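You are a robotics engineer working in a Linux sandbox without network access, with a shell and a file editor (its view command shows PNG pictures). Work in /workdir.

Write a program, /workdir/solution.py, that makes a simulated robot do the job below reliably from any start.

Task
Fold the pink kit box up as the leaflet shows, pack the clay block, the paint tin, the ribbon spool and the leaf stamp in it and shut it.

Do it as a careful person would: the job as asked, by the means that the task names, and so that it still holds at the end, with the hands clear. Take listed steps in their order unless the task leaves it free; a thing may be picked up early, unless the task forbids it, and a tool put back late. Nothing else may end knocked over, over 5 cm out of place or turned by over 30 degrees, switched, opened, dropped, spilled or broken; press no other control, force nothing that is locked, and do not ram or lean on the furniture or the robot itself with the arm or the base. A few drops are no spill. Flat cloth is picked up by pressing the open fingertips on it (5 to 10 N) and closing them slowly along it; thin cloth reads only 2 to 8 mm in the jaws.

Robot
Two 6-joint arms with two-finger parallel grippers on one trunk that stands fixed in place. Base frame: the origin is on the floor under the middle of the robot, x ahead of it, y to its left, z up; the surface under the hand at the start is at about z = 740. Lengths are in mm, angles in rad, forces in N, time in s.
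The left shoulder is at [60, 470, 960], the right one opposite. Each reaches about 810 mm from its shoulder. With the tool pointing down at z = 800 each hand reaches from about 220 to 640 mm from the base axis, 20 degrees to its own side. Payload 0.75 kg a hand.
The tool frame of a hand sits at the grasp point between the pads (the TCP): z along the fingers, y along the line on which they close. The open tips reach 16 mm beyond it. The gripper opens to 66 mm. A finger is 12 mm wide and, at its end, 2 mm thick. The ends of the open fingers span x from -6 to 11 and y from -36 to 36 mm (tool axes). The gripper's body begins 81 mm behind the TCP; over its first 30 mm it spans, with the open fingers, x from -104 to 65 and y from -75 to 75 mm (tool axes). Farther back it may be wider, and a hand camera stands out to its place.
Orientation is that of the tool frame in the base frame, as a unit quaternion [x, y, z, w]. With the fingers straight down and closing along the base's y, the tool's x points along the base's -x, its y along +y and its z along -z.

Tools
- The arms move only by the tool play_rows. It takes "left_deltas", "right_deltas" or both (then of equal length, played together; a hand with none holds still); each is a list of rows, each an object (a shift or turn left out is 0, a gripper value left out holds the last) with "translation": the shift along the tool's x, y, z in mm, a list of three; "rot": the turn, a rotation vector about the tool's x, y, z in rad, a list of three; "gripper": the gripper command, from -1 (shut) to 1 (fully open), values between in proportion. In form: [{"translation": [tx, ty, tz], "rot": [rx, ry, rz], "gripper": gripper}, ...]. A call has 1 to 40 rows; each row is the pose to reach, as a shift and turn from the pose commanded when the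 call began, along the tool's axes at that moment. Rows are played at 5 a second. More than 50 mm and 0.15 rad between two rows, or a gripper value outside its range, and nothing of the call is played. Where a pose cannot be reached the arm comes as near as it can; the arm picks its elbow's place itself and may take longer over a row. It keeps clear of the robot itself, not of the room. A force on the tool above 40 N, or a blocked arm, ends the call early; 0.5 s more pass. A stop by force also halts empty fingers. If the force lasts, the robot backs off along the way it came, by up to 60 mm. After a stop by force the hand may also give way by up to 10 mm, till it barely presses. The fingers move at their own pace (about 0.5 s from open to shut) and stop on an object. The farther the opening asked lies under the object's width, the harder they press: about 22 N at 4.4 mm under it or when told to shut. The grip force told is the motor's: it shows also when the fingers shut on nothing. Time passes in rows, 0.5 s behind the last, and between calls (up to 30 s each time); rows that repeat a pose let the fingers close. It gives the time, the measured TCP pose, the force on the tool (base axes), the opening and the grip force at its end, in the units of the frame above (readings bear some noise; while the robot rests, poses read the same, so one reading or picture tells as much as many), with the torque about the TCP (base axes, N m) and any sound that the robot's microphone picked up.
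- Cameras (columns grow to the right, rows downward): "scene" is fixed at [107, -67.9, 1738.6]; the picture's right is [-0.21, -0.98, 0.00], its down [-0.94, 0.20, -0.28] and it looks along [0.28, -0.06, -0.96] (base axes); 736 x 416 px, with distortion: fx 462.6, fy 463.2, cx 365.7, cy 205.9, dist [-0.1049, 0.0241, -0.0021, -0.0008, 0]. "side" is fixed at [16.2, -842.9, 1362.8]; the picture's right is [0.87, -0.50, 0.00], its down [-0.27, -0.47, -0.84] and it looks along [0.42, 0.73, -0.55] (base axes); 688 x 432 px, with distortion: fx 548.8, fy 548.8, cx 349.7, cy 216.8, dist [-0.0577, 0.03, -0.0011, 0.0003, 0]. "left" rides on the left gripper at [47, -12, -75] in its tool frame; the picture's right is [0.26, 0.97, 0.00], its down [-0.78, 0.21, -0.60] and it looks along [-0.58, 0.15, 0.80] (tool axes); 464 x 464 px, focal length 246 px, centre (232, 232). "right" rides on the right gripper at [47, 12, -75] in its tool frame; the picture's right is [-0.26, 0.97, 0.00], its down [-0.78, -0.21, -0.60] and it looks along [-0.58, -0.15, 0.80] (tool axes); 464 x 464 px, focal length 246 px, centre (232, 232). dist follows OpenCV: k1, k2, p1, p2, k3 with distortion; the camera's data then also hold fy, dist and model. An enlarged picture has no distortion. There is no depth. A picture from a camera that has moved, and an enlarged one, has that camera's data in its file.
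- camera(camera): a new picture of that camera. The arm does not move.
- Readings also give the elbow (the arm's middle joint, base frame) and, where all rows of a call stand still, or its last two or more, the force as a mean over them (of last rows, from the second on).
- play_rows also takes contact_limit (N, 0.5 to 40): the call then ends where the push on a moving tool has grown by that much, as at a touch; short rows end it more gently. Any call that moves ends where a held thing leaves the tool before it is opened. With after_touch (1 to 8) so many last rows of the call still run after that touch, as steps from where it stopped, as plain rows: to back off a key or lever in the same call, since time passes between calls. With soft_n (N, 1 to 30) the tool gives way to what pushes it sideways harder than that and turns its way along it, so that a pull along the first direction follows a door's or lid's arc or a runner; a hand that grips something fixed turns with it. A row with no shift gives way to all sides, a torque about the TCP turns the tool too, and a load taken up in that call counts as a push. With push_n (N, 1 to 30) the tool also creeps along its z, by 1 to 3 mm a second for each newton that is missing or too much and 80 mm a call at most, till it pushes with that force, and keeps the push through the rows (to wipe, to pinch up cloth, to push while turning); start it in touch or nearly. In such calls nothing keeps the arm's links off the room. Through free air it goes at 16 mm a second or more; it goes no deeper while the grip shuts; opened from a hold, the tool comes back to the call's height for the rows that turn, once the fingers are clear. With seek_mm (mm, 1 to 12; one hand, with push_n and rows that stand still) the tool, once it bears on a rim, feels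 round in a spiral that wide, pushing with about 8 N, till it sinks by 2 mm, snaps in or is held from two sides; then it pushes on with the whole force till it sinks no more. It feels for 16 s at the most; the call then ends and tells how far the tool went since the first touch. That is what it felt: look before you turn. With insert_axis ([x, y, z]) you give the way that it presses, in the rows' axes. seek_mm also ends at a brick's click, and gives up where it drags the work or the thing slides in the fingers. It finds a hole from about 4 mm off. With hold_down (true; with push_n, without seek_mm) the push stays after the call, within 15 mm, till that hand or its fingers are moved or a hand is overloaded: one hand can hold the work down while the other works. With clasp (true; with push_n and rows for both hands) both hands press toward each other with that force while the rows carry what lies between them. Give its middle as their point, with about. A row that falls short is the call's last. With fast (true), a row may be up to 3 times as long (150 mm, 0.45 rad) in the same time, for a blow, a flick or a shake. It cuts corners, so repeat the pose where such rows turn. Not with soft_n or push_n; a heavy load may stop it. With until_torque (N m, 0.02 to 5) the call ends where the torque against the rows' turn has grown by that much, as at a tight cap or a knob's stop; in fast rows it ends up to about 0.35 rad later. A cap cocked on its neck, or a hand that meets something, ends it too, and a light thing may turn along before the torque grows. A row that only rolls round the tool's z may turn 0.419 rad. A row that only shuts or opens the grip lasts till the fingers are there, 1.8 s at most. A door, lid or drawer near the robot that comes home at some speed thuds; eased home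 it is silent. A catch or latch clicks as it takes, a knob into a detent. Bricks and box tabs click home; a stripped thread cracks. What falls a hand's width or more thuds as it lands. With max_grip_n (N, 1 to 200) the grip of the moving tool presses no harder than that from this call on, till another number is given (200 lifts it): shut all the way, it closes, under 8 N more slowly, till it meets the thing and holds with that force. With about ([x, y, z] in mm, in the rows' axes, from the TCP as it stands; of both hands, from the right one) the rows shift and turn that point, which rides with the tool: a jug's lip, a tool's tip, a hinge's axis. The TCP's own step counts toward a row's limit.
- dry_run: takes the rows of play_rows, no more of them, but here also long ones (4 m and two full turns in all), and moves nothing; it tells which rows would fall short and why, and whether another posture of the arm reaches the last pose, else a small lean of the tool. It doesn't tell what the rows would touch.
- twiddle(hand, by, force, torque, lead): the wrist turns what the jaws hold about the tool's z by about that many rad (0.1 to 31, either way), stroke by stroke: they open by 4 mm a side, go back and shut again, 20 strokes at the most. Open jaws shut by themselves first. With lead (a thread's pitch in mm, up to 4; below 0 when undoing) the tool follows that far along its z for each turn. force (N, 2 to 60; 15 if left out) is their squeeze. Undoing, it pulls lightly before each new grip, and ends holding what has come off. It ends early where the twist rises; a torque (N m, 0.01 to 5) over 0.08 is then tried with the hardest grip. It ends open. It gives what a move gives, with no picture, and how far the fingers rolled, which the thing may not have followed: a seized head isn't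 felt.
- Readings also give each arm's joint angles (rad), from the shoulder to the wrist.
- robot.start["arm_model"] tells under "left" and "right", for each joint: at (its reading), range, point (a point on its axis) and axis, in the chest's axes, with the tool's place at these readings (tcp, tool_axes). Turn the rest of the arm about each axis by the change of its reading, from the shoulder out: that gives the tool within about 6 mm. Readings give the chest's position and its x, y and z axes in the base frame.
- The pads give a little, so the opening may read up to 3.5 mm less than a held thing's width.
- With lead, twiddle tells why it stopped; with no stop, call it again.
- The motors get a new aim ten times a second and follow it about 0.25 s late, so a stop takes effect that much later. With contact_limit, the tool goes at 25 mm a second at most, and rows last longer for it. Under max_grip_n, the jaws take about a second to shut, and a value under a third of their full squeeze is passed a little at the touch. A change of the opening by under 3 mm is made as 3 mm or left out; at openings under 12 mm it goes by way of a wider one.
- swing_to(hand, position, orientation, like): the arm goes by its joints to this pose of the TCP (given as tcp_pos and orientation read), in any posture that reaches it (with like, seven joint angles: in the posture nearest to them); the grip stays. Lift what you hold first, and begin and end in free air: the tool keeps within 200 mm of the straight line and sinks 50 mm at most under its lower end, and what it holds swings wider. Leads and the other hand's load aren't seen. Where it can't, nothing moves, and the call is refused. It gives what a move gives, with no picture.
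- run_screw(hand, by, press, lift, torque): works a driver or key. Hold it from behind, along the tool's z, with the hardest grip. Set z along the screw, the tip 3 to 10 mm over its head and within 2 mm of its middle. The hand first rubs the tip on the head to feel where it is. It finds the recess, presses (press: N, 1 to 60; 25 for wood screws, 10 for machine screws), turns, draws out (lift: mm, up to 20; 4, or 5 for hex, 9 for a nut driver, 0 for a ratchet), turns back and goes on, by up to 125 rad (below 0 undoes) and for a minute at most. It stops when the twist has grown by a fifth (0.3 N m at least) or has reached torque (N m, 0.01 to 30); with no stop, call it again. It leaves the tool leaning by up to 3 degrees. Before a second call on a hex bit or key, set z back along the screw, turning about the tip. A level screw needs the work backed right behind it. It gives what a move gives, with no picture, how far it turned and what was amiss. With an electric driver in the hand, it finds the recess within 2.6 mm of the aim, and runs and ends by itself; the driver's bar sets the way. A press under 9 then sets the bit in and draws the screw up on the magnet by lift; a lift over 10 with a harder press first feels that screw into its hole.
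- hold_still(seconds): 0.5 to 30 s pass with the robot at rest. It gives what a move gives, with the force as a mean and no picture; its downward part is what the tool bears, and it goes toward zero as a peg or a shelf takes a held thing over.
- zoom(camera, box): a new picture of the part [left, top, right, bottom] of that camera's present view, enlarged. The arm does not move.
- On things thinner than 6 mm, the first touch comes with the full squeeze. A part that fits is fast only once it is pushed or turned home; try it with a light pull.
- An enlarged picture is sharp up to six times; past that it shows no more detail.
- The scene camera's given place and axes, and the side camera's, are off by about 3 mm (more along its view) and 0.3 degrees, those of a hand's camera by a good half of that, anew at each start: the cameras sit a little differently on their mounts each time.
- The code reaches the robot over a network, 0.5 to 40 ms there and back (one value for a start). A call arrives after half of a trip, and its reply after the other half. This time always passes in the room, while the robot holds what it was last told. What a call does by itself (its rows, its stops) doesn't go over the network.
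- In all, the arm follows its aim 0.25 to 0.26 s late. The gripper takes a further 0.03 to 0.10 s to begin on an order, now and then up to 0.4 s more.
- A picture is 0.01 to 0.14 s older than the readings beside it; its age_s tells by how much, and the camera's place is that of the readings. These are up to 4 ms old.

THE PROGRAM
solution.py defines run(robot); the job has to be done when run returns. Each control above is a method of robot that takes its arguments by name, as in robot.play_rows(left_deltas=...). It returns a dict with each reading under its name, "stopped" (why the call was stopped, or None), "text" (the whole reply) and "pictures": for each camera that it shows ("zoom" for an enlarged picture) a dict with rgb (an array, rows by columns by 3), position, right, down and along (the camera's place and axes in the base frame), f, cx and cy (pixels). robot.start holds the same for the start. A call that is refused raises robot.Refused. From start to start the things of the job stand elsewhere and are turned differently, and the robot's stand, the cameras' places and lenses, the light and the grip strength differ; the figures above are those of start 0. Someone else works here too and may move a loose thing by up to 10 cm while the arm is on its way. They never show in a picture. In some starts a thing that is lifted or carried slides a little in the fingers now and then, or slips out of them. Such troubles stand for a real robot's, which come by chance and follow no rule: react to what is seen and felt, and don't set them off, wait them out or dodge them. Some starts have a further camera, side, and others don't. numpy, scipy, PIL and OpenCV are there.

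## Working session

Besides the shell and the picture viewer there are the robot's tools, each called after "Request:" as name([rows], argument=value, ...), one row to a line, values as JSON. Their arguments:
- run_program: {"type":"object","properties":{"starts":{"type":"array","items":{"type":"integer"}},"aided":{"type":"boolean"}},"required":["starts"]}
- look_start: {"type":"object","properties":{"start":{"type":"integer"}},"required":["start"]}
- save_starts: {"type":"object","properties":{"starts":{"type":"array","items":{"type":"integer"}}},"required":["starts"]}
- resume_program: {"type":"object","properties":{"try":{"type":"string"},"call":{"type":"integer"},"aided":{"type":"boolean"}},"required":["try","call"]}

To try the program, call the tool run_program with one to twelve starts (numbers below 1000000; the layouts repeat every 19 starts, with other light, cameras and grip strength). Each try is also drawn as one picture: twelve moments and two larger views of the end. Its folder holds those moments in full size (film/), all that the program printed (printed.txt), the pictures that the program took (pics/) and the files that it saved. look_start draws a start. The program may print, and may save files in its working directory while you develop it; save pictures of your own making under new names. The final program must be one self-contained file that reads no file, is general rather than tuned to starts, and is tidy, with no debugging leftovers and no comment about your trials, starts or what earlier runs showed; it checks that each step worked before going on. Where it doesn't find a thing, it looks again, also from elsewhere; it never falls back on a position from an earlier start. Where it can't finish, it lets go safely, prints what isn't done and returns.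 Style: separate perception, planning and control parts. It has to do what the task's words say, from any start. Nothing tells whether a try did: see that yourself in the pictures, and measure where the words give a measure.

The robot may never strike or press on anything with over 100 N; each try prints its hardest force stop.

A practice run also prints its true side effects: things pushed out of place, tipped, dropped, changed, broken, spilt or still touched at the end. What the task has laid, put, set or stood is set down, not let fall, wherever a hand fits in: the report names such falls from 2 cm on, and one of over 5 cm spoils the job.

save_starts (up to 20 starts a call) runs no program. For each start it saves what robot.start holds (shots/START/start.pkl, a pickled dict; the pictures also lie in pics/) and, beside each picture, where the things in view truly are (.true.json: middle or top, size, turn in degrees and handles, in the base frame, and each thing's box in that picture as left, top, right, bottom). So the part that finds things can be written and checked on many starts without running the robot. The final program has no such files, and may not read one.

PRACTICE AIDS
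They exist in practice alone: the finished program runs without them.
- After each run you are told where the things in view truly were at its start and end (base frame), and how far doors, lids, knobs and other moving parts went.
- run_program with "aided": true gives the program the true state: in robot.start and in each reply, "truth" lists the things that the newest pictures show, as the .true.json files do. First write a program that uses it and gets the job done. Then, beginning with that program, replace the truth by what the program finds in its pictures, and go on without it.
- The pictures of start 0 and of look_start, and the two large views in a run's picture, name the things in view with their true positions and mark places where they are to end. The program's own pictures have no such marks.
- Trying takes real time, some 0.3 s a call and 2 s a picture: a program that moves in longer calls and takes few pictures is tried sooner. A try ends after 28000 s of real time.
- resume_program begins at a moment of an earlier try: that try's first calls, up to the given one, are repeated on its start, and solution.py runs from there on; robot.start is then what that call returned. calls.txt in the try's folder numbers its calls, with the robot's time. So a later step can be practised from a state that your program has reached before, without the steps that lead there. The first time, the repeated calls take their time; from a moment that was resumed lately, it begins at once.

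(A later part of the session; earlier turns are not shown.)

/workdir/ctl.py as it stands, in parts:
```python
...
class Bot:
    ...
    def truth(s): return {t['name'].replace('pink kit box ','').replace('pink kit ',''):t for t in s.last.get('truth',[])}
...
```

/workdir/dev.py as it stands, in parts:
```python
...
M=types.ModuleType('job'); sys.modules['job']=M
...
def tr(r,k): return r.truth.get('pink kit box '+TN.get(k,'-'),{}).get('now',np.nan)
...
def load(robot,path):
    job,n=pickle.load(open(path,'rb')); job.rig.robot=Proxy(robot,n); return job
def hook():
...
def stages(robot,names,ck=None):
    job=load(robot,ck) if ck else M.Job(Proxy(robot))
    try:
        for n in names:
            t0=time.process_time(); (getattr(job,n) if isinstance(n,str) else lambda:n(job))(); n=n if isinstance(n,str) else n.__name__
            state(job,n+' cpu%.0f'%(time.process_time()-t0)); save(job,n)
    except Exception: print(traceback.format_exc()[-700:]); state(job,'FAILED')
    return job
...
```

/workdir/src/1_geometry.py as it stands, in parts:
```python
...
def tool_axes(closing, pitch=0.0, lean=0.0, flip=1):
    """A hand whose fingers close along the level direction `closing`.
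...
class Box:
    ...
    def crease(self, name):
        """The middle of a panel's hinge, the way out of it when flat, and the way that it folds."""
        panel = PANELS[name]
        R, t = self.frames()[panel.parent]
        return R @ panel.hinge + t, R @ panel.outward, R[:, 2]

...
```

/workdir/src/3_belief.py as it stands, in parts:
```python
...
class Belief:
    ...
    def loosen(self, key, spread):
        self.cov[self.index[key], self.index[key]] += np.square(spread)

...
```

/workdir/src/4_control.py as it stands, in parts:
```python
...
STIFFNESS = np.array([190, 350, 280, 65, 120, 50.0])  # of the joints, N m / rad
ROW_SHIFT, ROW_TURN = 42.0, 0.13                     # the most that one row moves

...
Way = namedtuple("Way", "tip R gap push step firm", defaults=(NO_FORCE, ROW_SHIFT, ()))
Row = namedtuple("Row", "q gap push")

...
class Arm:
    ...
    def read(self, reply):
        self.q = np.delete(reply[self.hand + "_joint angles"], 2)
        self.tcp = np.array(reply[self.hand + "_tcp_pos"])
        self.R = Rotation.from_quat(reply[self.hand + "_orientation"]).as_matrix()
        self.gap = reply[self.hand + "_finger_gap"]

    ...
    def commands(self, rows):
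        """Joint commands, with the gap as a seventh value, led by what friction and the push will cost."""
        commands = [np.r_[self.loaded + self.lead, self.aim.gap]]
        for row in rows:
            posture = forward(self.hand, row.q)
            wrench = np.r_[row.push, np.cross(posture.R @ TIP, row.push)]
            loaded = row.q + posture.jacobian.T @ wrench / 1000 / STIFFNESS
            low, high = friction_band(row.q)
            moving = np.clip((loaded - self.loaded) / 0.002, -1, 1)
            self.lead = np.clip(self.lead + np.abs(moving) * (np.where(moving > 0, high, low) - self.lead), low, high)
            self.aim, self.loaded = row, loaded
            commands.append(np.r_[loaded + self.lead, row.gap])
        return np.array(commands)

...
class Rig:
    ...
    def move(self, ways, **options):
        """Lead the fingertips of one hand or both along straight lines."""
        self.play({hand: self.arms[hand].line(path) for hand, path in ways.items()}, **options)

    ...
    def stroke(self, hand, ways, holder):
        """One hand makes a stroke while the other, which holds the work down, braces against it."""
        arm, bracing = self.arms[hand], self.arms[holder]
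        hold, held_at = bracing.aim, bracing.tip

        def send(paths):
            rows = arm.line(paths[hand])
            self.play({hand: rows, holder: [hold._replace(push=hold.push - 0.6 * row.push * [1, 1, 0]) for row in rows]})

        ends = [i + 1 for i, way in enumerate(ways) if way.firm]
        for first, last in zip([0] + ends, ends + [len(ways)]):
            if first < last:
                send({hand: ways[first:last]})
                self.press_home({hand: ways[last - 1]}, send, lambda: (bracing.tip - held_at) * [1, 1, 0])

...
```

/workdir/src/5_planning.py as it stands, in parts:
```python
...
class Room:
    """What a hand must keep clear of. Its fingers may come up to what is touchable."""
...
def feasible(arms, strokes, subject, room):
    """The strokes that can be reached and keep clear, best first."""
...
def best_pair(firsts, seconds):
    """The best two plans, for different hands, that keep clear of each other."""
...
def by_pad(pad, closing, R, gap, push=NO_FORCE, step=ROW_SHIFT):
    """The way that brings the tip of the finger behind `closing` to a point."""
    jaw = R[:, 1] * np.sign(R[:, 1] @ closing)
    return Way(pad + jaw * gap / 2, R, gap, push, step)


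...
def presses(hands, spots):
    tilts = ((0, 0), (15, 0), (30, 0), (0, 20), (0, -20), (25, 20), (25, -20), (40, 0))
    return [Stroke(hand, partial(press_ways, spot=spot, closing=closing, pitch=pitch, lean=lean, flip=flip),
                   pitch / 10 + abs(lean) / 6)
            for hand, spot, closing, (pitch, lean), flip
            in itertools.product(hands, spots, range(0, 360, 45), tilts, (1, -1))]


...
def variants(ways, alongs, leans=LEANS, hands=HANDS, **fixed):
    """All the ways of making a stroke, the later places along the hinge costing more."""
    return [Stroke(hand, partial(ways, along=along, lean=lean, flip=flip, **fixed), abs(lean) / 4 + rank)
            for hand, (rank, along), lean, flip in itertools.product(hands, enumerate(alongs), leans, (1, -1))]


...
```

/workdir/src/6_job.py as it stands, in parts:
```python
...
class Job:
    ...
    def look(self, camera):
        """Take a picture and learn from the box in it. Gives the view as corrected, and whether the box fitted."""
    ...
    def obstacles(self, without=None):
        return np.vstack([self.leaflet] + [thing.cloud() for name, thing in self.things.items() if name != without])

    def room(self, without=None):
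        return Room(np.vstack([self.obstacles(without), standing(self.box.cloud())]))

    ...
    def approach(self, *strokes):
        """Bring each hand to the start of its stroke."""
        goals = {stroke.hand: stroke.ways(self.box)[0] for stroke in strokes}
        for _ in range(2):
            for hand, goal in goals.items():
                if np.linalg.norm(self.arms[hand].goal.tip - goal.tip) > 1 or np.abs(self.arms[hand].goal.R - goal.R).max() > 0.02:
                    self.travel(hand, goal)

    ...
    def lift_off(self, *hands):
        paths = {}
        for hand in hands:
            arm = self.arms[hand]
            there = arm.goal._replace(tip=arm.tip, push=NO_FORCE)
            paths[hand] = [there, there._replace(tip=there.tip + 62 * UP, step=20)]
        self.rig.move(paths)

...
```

```bash
cd /workdir && python3 - <<'E'
s=open('src/4_control.py').read()
s=s.replace('''Row = namedtuple("Row", "q gap push")''','''Row = namedtuple("Row", "q gap push planted", defaults=(False,))''')
s=s.replace("moving = np.clip((loaded - self.loaded) / 0.002, -1, 1)","moving = np.clip((loaded - self.loaded) / 0.002, -1, 1) * (not row.planted)")
s=s.replace("hold, held_at = bracing.aim, bracing.tip","hold, held_at = bracing.aim._replace(planted=True), bracing.tip")
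s=s.replace("hold.push - 0.6 * row.push","hold.push - BRACING * row.push")
s=s.replace("ROW_SHIFT, ROW_TURN =","BRACING = 0.5                                        # the share of a push that the other hand takes\nROW_SHIFT, ROW_TURN =")
open('src/4_control.py','w').write(s)
s=open('dev.py').read()
s=s.replace("job,n=pickle.load(open(path,'rb'));","job,n=pickle.load(open(path,'rb'));")
open('dev.py','w').write(s)
E
cat > solution.py <<'E'
exec(open('/workdir/dev.py').read())
def catch(job):
    r=job.rig.robot
    for mark,sign,along in (('-',-1,0),('+',1,-40)):
        name='side'+mark; job.look('scene')
        strokes=variants(raise_ways,(along,),LEANS[:3],name=name,size=(48,177,38),last=130)
        w,h=best_pair(feasible(job.arms,strokes,job.box,Room(job.obstacles())),feasible(job.arms,presses(HANDS,[(-along*sign,-sign*v) for v in(45,65)]),job.box,job.room()))
        k=w.ways.keywords; print(w.hand,k['lean'],k['flip'],h.ways.keywords)
        job.approach(h,w); job.look(w.hand); job.look('scene'); A=job.arms[w.hand]; H=job.arms[h.hand]
        for down,pre,brace,pitch in ((2,10,0,4),(6,10,0,4),(6,10,.5,4),(6,6,.5,4),(6,14,.5,4),(6,10,.5,12),(6,10,.5,25),(6,10,.5,-4),(10,10,.5,4),(6,4,.5,4)):
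            M.BRACING=brace; box=job.box; hinge,out,up=box.crease(name); hinge=hinge+along*np.cross(up,out); c0=np.array(r.truth['pink kit box']['centre'])
            R=tool_axes(-out,pitch,k['lean'],k['flip']); corner=6*abs(np.sin(np.radians(k['lean'])))-1.4
            way=lambda rad,z,push=NO_FORCE,step=6: by_pad(hinge+rad*out+(z+corner)*up,-out,R,OPEN,push,step)
            job.rig.move({h.hand:h.ways(box)}); h0=H.tip; s='d%d p%d b%.1f t%d:'%(down,pre,brace,pitch)
            for ways in ([way(54,8,step=20),way(53,0,-down*up)],[way(48,0,-pre*out-down*up,3)],[way(48,0,-pre*out-down*up/2),way(48,0,-pre*out),way(48,2.5,-pre*out),way(47.7,5,-pre*out)]):
                job.rig.stroke(w.hand,ways,h.hand); d=A.tip-way(48,0).tip
                s+=' [%.1f %.1f a%.1f]'%(d@out,d[2],tr(r,name))
            print(s,'H %.1f %.1f'%((H.tip-h0)@out,(H.tip-h0)[2]),'box %.0f'%((r.truth['pink kit box']['centre']-c0)@out))
            job.rig.stroke(w.hand,[way(56,4),way(54,66,step=25)],h.hand); job.lift_off(h.hand); job.belief.loosen('box',[4,4,2]); job.look(w.hand)
def run(robot):
    stages(robot,[catch],'/workdir/runs/022_start5/ck_slide_blank.pkl')
E
python3 - <<'E'
import subprocess
s=open('/workdir/dev.py').read()
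print('Row' in s)
E
sed -n 55,59p runs/022_start5/calls.txt | cut -c1-150
```

```text
True
55 113.2 s play_rows
56 116.0 s play_rows
57 116.0 s camera
58 120.0 s play_rows
59 122.8 s play_rows
```

Request:
resume_program(try="022_start5", call=57, aided=true)

```text
start 5: the program ran to its end; ended at 329 s after 150 calls; force stops 0; side effects: none; picture: runs/023_start5/film.png
truly, at the start (base frame, mm): pink kit box middle [331.0, -135.0, 741.0], turned 140.0 degrees; clay block middle [491.0, 110.0, 749.0], turned -37.0 degrees; pink kit box inside top [330.0, -136.0, 743.0], turned 140.0 degrees; paint tin middle [553.0, 53.0, 749.0], turned -134.0 degrees; ribbon spool middle [524.0, -193.0, 749.0], turned -118.0 degrees; leaf stamp middle [597.0, -105.0, 749.0], turned -106.0 degrees; pink kit box right front ear middle [323.0, 27.0, 741.0], turned to -0.0 degrees (shut 90.0, open 0.0); pink kit box inner wall middle [441.0, -5.0, 741.0], turned to 0.0 degrees (shut 90.0, open 0.0); pink kit box wall top middle [423.0, -26.0, 741.0], turned to -0.0 degrees (shut 90.0, open 0.0); pink kit box front wall middle [406.0, -46.0, 741.0], turned to -0.0 degrees (shut 90.0, open 0.0); pink kit box right side middle [246.0, -63.0, 741.0], turned to 0.0 degrees (shut 90.0, open 0.0); leaflet middle [489.0, -474.0, 873.0], turned -128.0 degrees; pink kit box left back ear middle [340.0, -294.0, 741.0], turned to 0.0 degrees (shut 90.0, open 0.0); pink kit box left side middle [415.0, -206.0, 741.0], turned to 0.0 degrees (shut 90.0, open 0.0); pink kit box left front ear middle [491.0, -117.0, 741.0], turned to -0.0 degrees (shut 90.0, open 0.0); pink kit box back wall middle [256.0, -223.0, 741.0], turned to -0.0 degrees (shut 90.0, open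 0.0)
truly, at the end (base frame, mm): pink kit box middle [367.0, -64.0, 741.0], turned 140.0 degrees; clay block middle [521.0, 253.0, 749.0], turned -95.0 degrees; pink kit box inside top [366.0, -65.0, 743.0], turned 140.0 degrees; paint tin middle [592.0, 183.0, 749.0], turned -103.0 degrees; ribbon spool middle [524.0, -193.0, 749.0], turned -118.0 degrees; leaf stamp middle [597.0, -105.0, 749.0], turned -106.0 degrees; pink kit box left side middle [452.0, -135.0, 742.0], turned to 0.9 degrees (shut 90.0, open 0.0); pink kit box right side middle [282.0, 7.0, 742.0], turned to 1.1 degrees (shut 90.0, open 0.0); pink kit box right front ear middle [357.0, 97.0, 742.0], turned to -0.0 degrees (shut 90.0, open 0.0); pink kit box left front ear middle [527.0, -44.0, 742.0], turned to 0.1 degrees (shut 90.0, open 0.0); pink kit box front wall middle [441.0, 25.0, 742.0], turned to 0.0 degrees (shut 90.0, open 0.0); pink kit box wall top middle [459.0, 46.0, 742.0], turned to 0.5 degrees (shut 90.0, open 0.0); pink kit box left back ear middle [378.0, -223.0, 742.0], turned to 0.3 degrees (shut 90.0, open 0.0); pink kit box inner wall middle [476.0, 67.0, 742.0], turned to -0.0 degrees (shut 90.0, open 0.0); pink kit box back wall middle [293.0, -153.0, 741.0], turned to -0.0 degrees (shut 90.0, open 0.0); pink kit box right back ear middle [208.0, -82.0, 742.0], turned to 0.1 degrees (shut 90.0, open 0.0)
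truly, parts that move: pink kit box right front ear turns from 90 (shut) to 0 (open) degrees: -0 at the start, -0 to -0 on the way, -0 at the end; pink kit box inner wall turns from 90 (shut) to 0 (open) degrees: 0 at the start, 0 to 0 on the way, -0 at the end; pink kit box wall top turns from 90 (shut) to 0 (open) degrees: -0 at the start, -0 to 0.6 on the way, 0.5 at the end; pink kit box front wall turns from 90 (shut) to 0 (open) degrees: -0 at the start, -0.1 to 0.2 on the way, 0 at the end; pink kit box right side turns from 90 (shut) to 0 (open) degrees: 0 at the start, 0 to 4.6 on the way, 1.1 at the end; pink kit box left back ear turns from 90 (shut) to 0 (open) degrees: 0 at the start, 0 to 0.3 on the way, 0.3 at the end; pink kit box left side turns from 90 (shut) to 0 (open) degrees: 0 at the start, 0 to 3.3 on the way, 0.9 at the end; pink kit box left front ear turns from 90 (shut) to 0 (open) degrees: -0 at the start, -0 to 0.1 on the way, 0.1 at the end
right -10 1 {'spot': (0, 65), 'closing': 180, 'pitch': 25, 'lean': 20, 'flip': -1}
d2 p10 b0.0 t4: [4.3 1.6 a0.0] [1.0 1.7 a0.0] [0.6 2.5 a0.9] H -0.2 -0.1 box 0
d6 p10 b0.0 t4: [3.4 1.5 a1.3] [2.1 1.7 a1.3] [1.5 3.8 a3.0] H -0.2 -0.1 box 1
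d6 p10 b0.5 t4: [6.0 1.5 a1.0] [4.5 1.7 a1.0] [2.8 4.9 a2.5] H 1.9 0.4 box 3
d6 p6 b0.5 t4: [5.6 1.2 a1.1] [5.1 1.2 a1.1] [1.2 3.0 a2.4] H 0.7 -0.2 box 1
d6 p14 b0.5 t4: [5.4 1.4 a1.1] [2.1 1.7 a1.1] [-2.7 3.2 a2.5] H 2.9 0.7 box -3
d6 p10 b0.5 t12: [5.1 1.6 a1.0] [1.6 1.9 a1.0] [1.1 2.4 a1.7] H 1.1 0.1 box 1
d6 p10 b0.5 t25: [4.8 1.6 a1.2] [1.6 2.2 a1.1] [1.6 3.8 a1.9] H 0.7 0.1 box 1
d6 p10 b0.5 t-4: [5.1 8.5 a1.3] [4.4 8.3 a1.3] [-18.5 9.8 a1.2] H 1.5 0.3 box 1
d10 p10 b0.5 t4: [4.2 1.1 a1.2] [2.9 1.3 a1.2] [0.7 3.1 a2.1] H 1.0 0.1 box 0
d6 p4 b0.5 t4: [4.8 1.4 a1.1] [4.7 1.4 a1.1] [1.2 4.3 a3.3] H 0.2 -0.0 box 0
left -10 -1 {'spot': (40, -65), 'closing': 45, 'pitch': 40, 'lean': 0, 'flip': 1}
d2 p10 b0.0 t4: [5.7 -0.7 a0.6] [-3.5 0.8 a-0.0] [-10.5 12.1 a1.2] H -1.9 0.2 box -2
d6 p10 b0.0 t4: [8.2 -1.5 a1.2] [-2.4 -1.1 a0.8] [-3.0 2.0 a4.2] H -0.8 -0.1 box -1
d6 p10 b0.5 t4: [7.8 -1.5 a0.6] [-2.3 -0.9 a0.4] [-2.0 0.7 a2.9] H -0.0 -0.1 box 0
d6 p6 b0.5 t4: [6.9 -1.6 a1.2] [-1.5 -1.5 a1.2] [-1.8 1.5 a4.6] H 0.2 0.0 box 0
d6 p14 b0.5 t4: [10.0 -1.7 a0.6] [-2.2 -1.1 a0.2] [-2.5 0.9 a3.0] H -0.0 -0.1 box 0
d6 p10 b0.5 t12: [8.6 -1.5 a1.1] [-1.4 -1.0 a0.7] [-1.3 0.7 a2.8] H 0.1 -0.1 box 1
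d6 p10 b0.5 t25: [7.0 -1.4 a1.2] [-1.5 -0.6 a0.9] [-1.3 -0.0 a2.0] H -0.0 0.1 box 0
d6 p10 b0.5 t-4: [2.6 5.2 a1.2] [-8.4 5.2 a1.2] [-14.1 12.6 a1.2] H 3.1 -0.1 box 3
d10 p10 b0.5 t4: [8.7 -1.9 a1.2] [-1.7 -1.3 a1.1] [-1.8 0.8 a4.1] H 0.1 0.0 box 0
d6 p4 b0.5 t4: [9.2 -2.0 a0.9] [2.3 -2.1 a0.9] [-1.4 2.8 a1.7] H 0.1 0.0 box -0
catch cpu9 #207 t=329 box [217.  301.9] 50.1 err [-0.1  4.   0.1]
```

```bash
cd /workdir && ls && wc -l src/*.py dev.py solution.py
```

```text
__pycache__
ctl.py
dev.py
exp.py
kin.py
lib0.py
pics
runs
sheet.py
shots
solution.py
src
start0
tmp
  272 src/1_geometry.py
  183 src/2_vision.py
  177 src/3_belief.py
  207 src/4_control.py
  307 src/5_planning.py
  245 src/6_job.py
   72 dev.py
   21 solution.py
 1484 total
```

```bash
cd /workdir && cat src/1_geometry.py src/2_vision.py
```

```text
"""Fold the pink kit box, pack the four things in it and shut it.

Parts: geometry (arms, hands, box), perception, control, planning, the job.
Lengths are in mm and forces in N; hinge angles and leans are in degrees.
"""
import copy
import itertools
from collections import namedtuple
from functools import partial

import cv2
import numpy as np
from scipy import ndimage
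from scipy.spatial import cKDTree
from scipy.spatial.distance import cdist
from scipy.spatial.transform import Rotation

# ======================================================================== geometry

UP = np.array([0.0, 0.0, 1.0])
NO_FORCE = np.zeros(3)
TABLE_Z = 740.0
ALONG, ACROSS = np.array([[1.0, 1.0, 0.0], [1.0, -1.0, 0.0]]) / np.sqrt(2)  # the table's own axes
TABLE_EDGE, WALL = 145.0, 628.0  # across the table to its left edge, and along it to the wall behind
CHEST = 170.0                    # how far the robot's chest plate stands out over the table
LEAFLET_LEAN = np.radians(25)
HANDS = ("left", "right")
OTHER = {"left": "right", "right": "left"}


class Trouble(Exception):
    """A step did not work."""


def unit(v):
    v = np.asarray(v, float)
    return v / np.linalg.norm(v)


def spin(rotvec):
    return cv2.Rodrigues(np.asarray(rotvec, float))[0]


def turn(axis, degrees):
    return spin(np.asarray(axis, float) * np.radians(degrees))


def rotvec(R):
    return Rotation.from_matrix(R).as_rotvec()


def heading(degrees):
    return np.array([np.cos(np.radians(degrees)), np.sin(np.radians(degrees)), 0.0])


def steps(first, last, most):
    """Evenly spaced values after `first` up to `last`, at most `most` apart."""
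    return np.linspace(first, last, max(1, int(np.ceil(abs(last - first) / most))) + 1)[1:]


def on_table(along, across, height=0.0):
    return along * ALONG + across * ACROSS + (TABLE_Z + height) * UP


# ---- arms: shoulder swivel, shoulder, elbow and a three-axis wrist

SHOULDER = {"left": np.array([60.0, 470.0, 960.0]), "right": np.array([60.0, -470.0, 960.0])}
MIRROR = {"left": -1.0, "right": 1.0}
UPPER_ARM = np.array([59.55, 0.0, 300.0])
FOREARM, WRIST_TO_TCP = 300.0, 200.0
TOOL_IN_FLANGE = np.array([[0.0, 0.0, 1.0], [0.0, 1.0, 0.0], [-1.0, 0.0, 0.0]])
JOINT_LOW = np.array([-3.0, -1.75, 0.45, -2.6, 0.2, -2.95])
JOINT_HIGH = np.array([3.0, 1.17, 3.0, 2.6, 2.1, 2.95])
TIP = np.array([3.0, 0.0, 16.0])  # midway between the fingertips, in tool axes
OPEN = 66.0

Posture = namedtuple("Posture", "tcp R jacobian elbow wrist")


def forward(hand, q):
    m, shoulder = MIRROR[hand], SHOULDER[hand]
    R1 = spin([0, 0, m * q[0]])
    R2 = R1 @ spin([0, q[1], 0])
    R3 = R2 @ spin([0, q[2] - np.pi / 2, 0])
    R4 = R3 @ spin([m * q[3], 0, 0])
    R5 = R4 @ spin([0, q[4], 0])
    R = R5 @ spin([m * q[5], 0, 0]) @ TOOL_IN_FLANGE
    elbow = shoulder + R2 @ UPPER_ARM
    wrist = elbow + FOREARM * R3[:, 0]
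    tcp = wrist + WRIST_TO_TCP * R[:, 2]
    axes = np.array([m * UP, R1[:, 1], R1[:, 1], m * R3[:, 0], R4[:, 1], m * R5[:, 0]])
    arms = tcp - np.array([shoulder, shoulder, elbow, wrist, wrist, wrist])
    return Posture(tcp, R, np.vstack([np.cross(axes, arms).T, axes.T]), elbow, wrist)


def inverse(hand, tcp, R):
    """The elbow-up joint angles for a pose of the tool, or None beyond reach."""
    m, upper = MIRROR[hand], np.linalg.norm(UPPER_ARM)
    bend = np.arctan2(UPPER_ARM[0], UPPER_ARM[2])
    d = tcp - WRIST_TO_TCP * R[:, 2] - SHOULDER[hand]
    span, swivel = np.linalg.norm(d), np.arctan2(d[1], d[0])
    if not 50 < span < upper + FOREARM:
        return None
    q2 = (np.arctan2(np.hypot(d[0], d[1]), d[2]) - bend
          - np.arccos((upper ** 2 + span ** 2 - FOREARM ** 2) / (2 * upper * span)))
    q3 = np.pi + bend - np.arccos((upper ** 2 + FOREARM ** 2 - span ** 2) / (2 * upper * FOREARM))
    M = (spin([0, 0, swivel]) @ spin([0, q2 + q3 - np.pi / 2, 0])).T @ R @ TOOL_IN_FLANGE.T
    return np.array([m * swivel, q2, q3, m * np.arctan2(M[1, 0], -M[2, 0]),
                     np.arccos(np.clip(M[0, 0], -1, 1)), m * np.arctan2(M[0, 1], M[0, 2])])


def comfortable(q):
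    return q is not None and bool(np.all(q > JOINT_LOW) and np.all(q < JOINT_HIGH))


def tool_axes(closing, pitch=0.0, lean=0.0, flip=1):
    """A hand whose fingers close along the level direction `closing`.

    Pitch makes the fingers point that way, lean tips them about the closing line,
    and flip chooses the side of the hand camera.
    """
    side = np.cross(closing, UP)
    y = turn(side, pitch) @ closing
    z = turn(y, lean) @ turn(side, pitch) @ -UP
    return np.column_stack([np.cross(flip * y, z), flip * y, z])


# ---- the hand and forearm as spheres (x, y, z, radius), for keeping clear of things

FINGER_BALLS = np.array([[3, 1.5, 12, 4], [3, 4, 0, 7], [2, 8, -18, 12], [13, 14, -42, 14],
                         [-13, 14, -42, 14], [14, 14, -62, 14], [-14, 14, -62, 14]], float)
BODY_BALLS = np.array([[0, -54, -90, 25], [0, -20, -92, 28], [0, 20, -92, 28], [0, 54, -90, 25],
                       [47, 0, -84, 22], [-45, 0, -112, 24], [-82, 0, -115, 30],
                       [0, 0, -125, 40], [0, 0, -165, 38], [0, 0, -200, 42]], float)


def balls(hand, q, gap):
    """Centres and radii of the spheres; the fingers' come first."""
    posture = forward(hand, q)
    finger = FINGER_BALLS + [0, gap / 2, 0, 0]
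    local = np.vstack([finger, finger * [1, -1, 1, 1], BODY_BALLS])
    forearm = np.linspace(posture.wrist, posture.elbow, 7)[1:]
    return (np.vstack([posture.tcp + local[:, :3] @ posture.R.T, forearm]),
            np.r_[local[:, 3], np.full(len(forearm), 38.0)])


# ---- the box. In its own axes u runs to the front wall and v to the left of that.

CARD = 2.8
Panel = namedtuple("Panel", "parent hinge outward outline")


def box_panels():
    def across(half):
        return half + [(u, -v) for u, v in half[::-1]]

    def panel(parent, hinge, outward, outline):
        return Panel(parent, np.array([*hinge, CARD / 2]), np.array([*outward, 0.0]), np.array(outline, float))

    panels = {
        "base": panel(None, (0, 0), (1, 0), across([(91.5, 86.5), (-91.5, 86.5)])),
        "front": panel("base", (91.5, 0), (1, 0), across([(140, 88), (98, 88), (91.5, 86.5)])),
        "top": panel("front", (140, 0), (1, 0), across([(147, 84.5), (140, 84.5)])),
        "inner": panel("top", (147, 0), (1, 0), across([(193, 29.5), (196, 31.5), (196, 62), (193, 64),
                                                        (193, 81), (147, 84)])),
        "back": panel("base", (-91.5, 0), (-1, 0), across([(-91.5, 86.5), (-140, 86.5)])),
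        "lid": panel("back", (-140, 0), (-1, 0), across([(-140, 83), (-312.5, 83)])),
        "flap": panel("lid", (-312.5, 0), (-1, 0), across([(-312.5, 80), (-352.5, 68)])),
    }
    pairs = [
        ("side", "base", (0, 86.5), (0, 1), [(-88.5, 86.5), (88.5, 86.5), (88.5, 134.5), (-88.5, 134.5)]),
        ("front ear", "side", (88.5, 110), (1, 0),
         [(88.5, 90), (148.5, 90), (148.5, 123), (128, 133), (88.5, 133)]),
        ("back ear", "side", (-88.5, 110), (-1, 0),
         [(-88.5, 90), (-88.5, 133), (-123.5, 133), (-143.5, 123), (-143.5, 90)]),
        ("wing", "lid", (-226, 82.5), (0, 1), [(-146, 82.5), (-147, 91), (-152, 99), (-162, 108), (-176, 117),
                                               (-190, 123.5), (-290, 124), (-306, 82.5)]),
    ]
    for (name, parent, hinge, outward, outline), (mark, sign) in itertools.product(pairs, (("+", 1), ("-", -1))):
        panels[name + mark] = panel(parent + mark if parent == "side" else parent, np.multiply(hinge, (1, sign)),
                                    np.multiply(outward, (1, sign)), np.multiply(outline, (1, sign)))
    return panels


PANELS = box_panels()


class Box:
    """Where the box lies and how far each crease is bent."""

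    def __init__(self, x, y, yaw, angles=None):
        self.x, self.y, self.yaw = x, y, yaw
        self.angles = {name: 0.0 for name in PANELS} | (angles or {})
        self.R = turn(UP, yaw)
        self.origin = np.array([x, y, TABLE_Z])
        self.u, self.v = self.R[:, 0], self.R[:, 1]

    def bent(self, angles):
        return Box(self.x, self.y, self.yaw, self.angles | angles)

    def moved(self, x, y, yaw):
        return Box(x, y, yaw, self.angles)

    def at(self, u, v, z=0.0):
        return self.origin + self.R @ [u, v, z]

    def local(self, points):
        return (points - self.origin) @ self.R

    def frames(self):
        """For each panel (R, t), which take a point of the flat blank to the room."""
        frames = {}
        for name, panel in PANELS.items():
            R, t = frames.get(panel.parent, (self.R, self.origin))
            bend = turn([panel.outward[1], -panel.outward[0], 0], self.angles[name])
            frames[name] = (R @ bend, t + R @ (panel.hinge - bend @ panel.hinge))
        return frames

    def outlines(self):
        return {name: np.c_[PANELS[name].outline, np.full(len(PANELS[name].outline), CARD / 2)] @ R.T + t
                for name, (R, t) in self.frames().items()}


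    def crease(self, name):
        """The middle of a panel's hinge, the way out of it when flat, and the way that it folds."""
        panel = PANELS[name]
        R, t = self.frames()[panel.parent]
        return R @ panel.hinge + t, R @ panel.outward, R[:, 2]

    def cloud(self):
        return np.vstack([SURFACES[name] @ R.T + t for name, (R, t) in self.frames().items()])


def surface_samples(outline, spacing=9.0):
    low, high = outline.min(0), outline.max(0)
    grid = itertools.product(*(np.r_[a, steps(a, b, spacing)] for a, b in zip(low, high)))
    polygon = outline.astype(np.float32)
    return np.array([(u, v, CARD / 2) for u, v in grid if cv2.pointPolygonTest(polygon, (u, v), True) > -4])


SURFACES = {name: surface_samples(panel.outline) for name, panel in PANELS.items()}

# ---- the things to pack: size, the grip that each takes, and its top as patches of colour.
# A patch is (shape, length, width, sideways offset, colour as a multiple of the table's).

WHITE, BLUE, YELLOW = (2.3, 2.0, 2.3), (0.72, 0.8, 1.4), (2.4, 1.7, 0.3)
Kind = namedtuple("Kind", "size round grip patches")
KINDS = {
    "clay block": Kind((75, 50, 18), False, 7, [("box", 75, 50, 0, WHITE), ("box", 75, 9, 20.5, BLUE)]),
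    "paint tin": Kind((46, 46, 19), True, 12, [("oval", 46, 46, 0, BLUE), ("oval", 35, 35, 0, WHITE)]),
    "ribbon spool": Kind((52, 52, 18), True, 8, [("oval", 52, 52, 0, WHITE), ("oval", 48, 48, 0, YELLOW)]),
    "leaf stamp": Kind((50, 34, 19), False, 12, [("box", 50, 34, 0, (2.0, 1.55, 1.3)),
                                                 ("oval", 37, 20, 0, (0.9, 1.2, 0.85))]),
}


class Thing(namedtuple("Thing", "name foot yaw")):
    """One of the things to pack; foot is the middle of its underside."""

    @property
    def kind(self):
        return KINDS[self.name]

    def cloud(self):
        length, width, height = self.kind.size
        angles = np.linspace(0, 2 * np.pi, 32, endpoint=False)
        rim = np.c_[np.cos(angles), np.sin(angles)]
        if not self.kind.round:
            rim /= np.abs(rim).max(1, keepdims=True)
        local = np.vstack([np.c_[rim * scale * [length / 2, width / 2], np.full(len(rim), z)]
                           for scale, z in ((1, 3), (1, height / 2), (1, height), (0.5, height))])
        return self.foot + local @ turn(UP, self.yaw).T

# ====================================================================== perception


class View:
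    """A picture with its camera, and the pixels sorted into pink card and green table."""

    def __init__(self, picture):
        self.rgb = picture["rgb"]
        self.origin = np.array(picture["position"], float)
        self.axes = np.column_stack([picture["right"], picture["down"], picture["along"]])
        self.focal = np.array([picture["f"], picture.get("fy") or picture["f"]])
        self.centre = np.array([picture["cx"], picture["cy"]])
        self.dist = np.zeros(5) if picture.get("dist") is None else np.array(picture["dist"], float)
        self.smooth = cv2.GaussianBlur(self.rgb.astype(np.float32), (0, 0), 0.9)
        red, green, blue = np.moveaxis(np.log(self.smooth + 3), 2, 0)
        magenta, bright = red + blue - 2 * green, self.smooth.max(2)
        self.pink = (magenta > 0.17) & (red - green > 0.2) & (bright > 50)
        self.green = (magenta < -0.14) & (red - green < 0.06) & (blue - green < -0.05) & (bright > 30)

    def shifted(self, pivot, error):
        """The same picture with its camera moved by an error: a shift, and a turn about the pivot."""
        view, R = copy.copy(self), spin(error[3:])
        view.origin, view.axes = pivot + error[:3] + R @ (self.origin - pivot), R @ self.axes
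        return view

    def project(self, points):
        d = (np.asarray(points) - self.origin) @ self.axes
        xy = d[..., :2] / np.maximum(d[..., 2:], 1.0)
        if self.dist.any():
            k1, k2, p1, p2, k3 = self.dist
            x, y = xy[..., 0], xy[..., 1]
            r2 = np.minimum(x * x + y * y, 1.2)
            g = 1 + r2 * (k1 + r2 * (k2 + r2 * k3))
            xy = np.stack([x * g + 2 * p1 * x * y + p2 * (r2 + 2 * x * x),
                           y * g + p1 * (r2 + 2 * y * y) + 2 * p2 * x * y], -1)
        return self.centre + self.focal * xy

    def depth(self, points):
        return (np.asarray(points) - self.origin) @ self.axes[:, 2]

    def hit(self, pixels, z):
        """Where the rays through these pixels meet the level z."""
        xy = (np.asarray(pixels, float).reshape(-1, 2) - self.centre) / self.focal
        if self.dist.any():
            xy = cv2.undistortPoints(xy[:, None], np.eye(3), self.dist)[:, 0]
        rays = np.c_[xy, np.ones(len(xy))] @ self.axes.T
        return self.origin + rays * ((z - self.origin[2]) / np.minimum(rays[:, 2:], -1e-3))

    def sample(self, layer, points, outside=0):
        """The values of an image layer at points of the room."""
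        pixel = np.floor(self.project(points)).astype(int)
        size = np.array(layer.shape[1::-1])
        seen = np.all((pixel >= 0) & (pixel < size), -1) & (self.depth(points) > 10)
        pixel = np.clip(pixel, 0, size - 1)
        values = layer[pixel[..., 1], pixel[..., 0]]
        values[~seen] = outside
        return values

    def card_edges(self):
        """Pixels where pink card ends over the table, and the normals there."""
        red = self.smooth[..., 0] - self.smooth[..., 1]
        kernel = np.ones((7, 7), np.uint8)
        level = red - (cv2.dilate(red, kernel) + cv2.erode(red, kernel)) / 2
        near = ((ndimage.distance_transform_edt(~self.pink) < 2.5)
                & (ndimage.distance_transform_edt(~self.green) < 5))
        points = []
        for step in ((0, 1), (1, 0)):
            here = level[:level.shape[0] - step[0], :level.shape[1] - step[1]]
            there = level[step[0]:, step[1]:]
            crossing = (here * there < 0) & (np.abs(here - there) > 3) & near[step[0]:, step[1]:]
            part = here[crossing] / (here[crossing] - there[crossing])
            points.append(np.argwhere(crossing) + part[:, None] * step)
        points = np.vstack(points)
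        index = tuple(np.round(points).astype(int).T)
        slope = np.stack([cv2.Sobel(red, -1, 1, 0, ksize=5)[index], cv2.Sobel(red, -1, 0, 1, ksize=5)[index]], 1)
        return points[:, ::-1] + 0.5, -slope / (np.linalg.norm(slope, axis=1, keepdims=True) + 1e-6)


# ---- the box in a picture

def rim_samples(outline, spacing=2.0):
    """Points along a panel's outline, with the directions out of the panel."""
    following = np.roll(outline, -1, 0)
    sense = np.sign(np.sum(outline[:, 0] * following[:, 1] - outline[:, 1] * following[:, 0]))
    points, normals = [], []
    for a, b in zip(outline, following):
        count = max(1, int(np.linalg.norm(b - a) / spacing))
        points += [a + (b - a) * (i + 0.5) / count for i in range(count)]
        normals += [sense * unit([b[1] - a[1], a[0] - b[0]])] * count
    return np.c_[points, np.zeros(len(points))], np.c_[normals, np.zeros(len(points))]


RIMS = {name: rim_samples(panel.outline) for name, panel in PANELS.items()}
SLOTS = [np.array([(83, 29.5 * s), (87.5, 29.5 * s), (87.5, 66 * s), (83, 66 * s)]) for s in (1, -1)]


def shown_faces(view, box):
    """For each panel: its frame, and the height in the card of the face that the camera sees."""
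    return {name: (R, t, CARD if (view.origin - t) @ R[:, 2] > CARD / 2 else 0.0)
            for name, (R, t) in box.frames().items()}


def silhouette(view, box):
    mask = np.zeros(view.pink.shape, np.uint8)
    for name, (R, t, face) in shown_faces(view, box).items():
        points = (RIMS[name][0] + face * UP) @ R.T + t
        points = points[view.depth(points) > 15]
        if len(points) > 2:
            pixels = np.clip(view.project(points), -5000, 5000)
            cv2.fillPoly(mask, [np.round((pixels - 0.5) * 16).astype(np.int32)], 1, shift=4)
    return mask


def contour(view, box):
    """The rim points that make up the box's outline: {panel: (points, tangents)} on the flat blank."""
    mask, found = silhouette(view, box), {}
    size = np.array(mask.shape[::-1])
    for name, (R, t, face) in shown_faces(view, box).items():
        flat, normals = RIMS[name][0] + face * UP, RIMS[name][1]
        tangents = np.cross(UP, normals) * (1 if face else -1)
        points = flat @ R.T + t
        pixels, outward = edge_in_picture(view, points, tangents @ R.T)
        probe = np.floor(pixels + 2.5 * outward).astype(int)
        keep = np.all((probe > -40) & (probe < size + 40), 1) & (view.depth(points) > 30)
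        probe = np.clip(probe, 0, size - 1)
        keep &= mask[probe[:, 1], probe[:, 0]] == 0
        if keep.any():
            found[name] = (flat[keep], tangents[keep])
    return found


def edge_in_picture(view, points, tangents):
    pixels = view.project(points)
    along = view.project(points + 0.5 * tangents) - pixels
    along /= np.linalg.norm(along, axis=1, keepdims=True) + 1e-9
    return pixels, along[:, ::-1] * [-1, 1]


class Fit(namedtuple("Fit", "values information matched share")):
    @property
    def good(self):
        return self.matched > 80 and self.share > 0.55


def fit_outline(view, place, prior, scales=(14, 9, 5, 3, 2, 1.2, 0.9, 0.9)):
    """Bring the box's outline onto the card's edges in the picture.

    place(values) gives the box and the camera's view for a vector of unknowns, which start
    at zero with the covariance `prior`. Gives the values, the information that the picture
    holds on them, the number of matched edge pixels and their share of all.
    """
    edges, edge_normals = view.card_edges()
    values, sigma = np.zeros(len(prior)), np.sqrt(np.diag(prior))
    stiffness = np.linalg.inv(prior)

    def rim(values, outline):
        box, seen = place(values)
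        frames = box.frames()
        return edge_in_picture(seen, np.vstack([p @ frames[n][0].T + frames[n][1] for n, (p, _) in outline.items()]),
                               np.vstack([d @ frames[n][0].T for n, (_, d) in outline.items()]))

    for scale in scales:
        box, seen = place(values)
        outline = contour(seen, box)
        if not outline or len(edges) < 20:
            return Fit(values * 0, stiffness * 0, 0, 0.0)
        pixels, normals = rim(values, outline)
        slopes = np.stack([np.sum((rim(values + step, outline)[0] - pixels) * normals, 1) / step.sum()
                           for step in np.diag(sigma * 0.02)], 1)
        tree = cKDTree(np.c_[pixels, normals * (2 * scale + 3)])
        distance, nearest = tree.query(np.c_[edges, edge_normals * (2 * scale + 3)])
        offset, A = np.sum((edges - pixels[nearest]) * normals[nearest], 1), slopes[nearest]
        close, change = distance < 4 * scale + 4, np.zeros(len(values))
        for _ in range(4):
            misfit = offset - A @ change
            weight = close / (1 + (misfit / scale) ** 2) ** 2 / 12
            information = A.T @ (A * weight[:, None])
            change = np.linalg.solve(information + stiffness, A.T @ (weight * offset) - stiffness @ values)
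        values = values + change
    matched = int(np.sum(close & (np.abs(misfit) < 1.3)))
    return Fit(values, information, matched, matched / len(edges))
```

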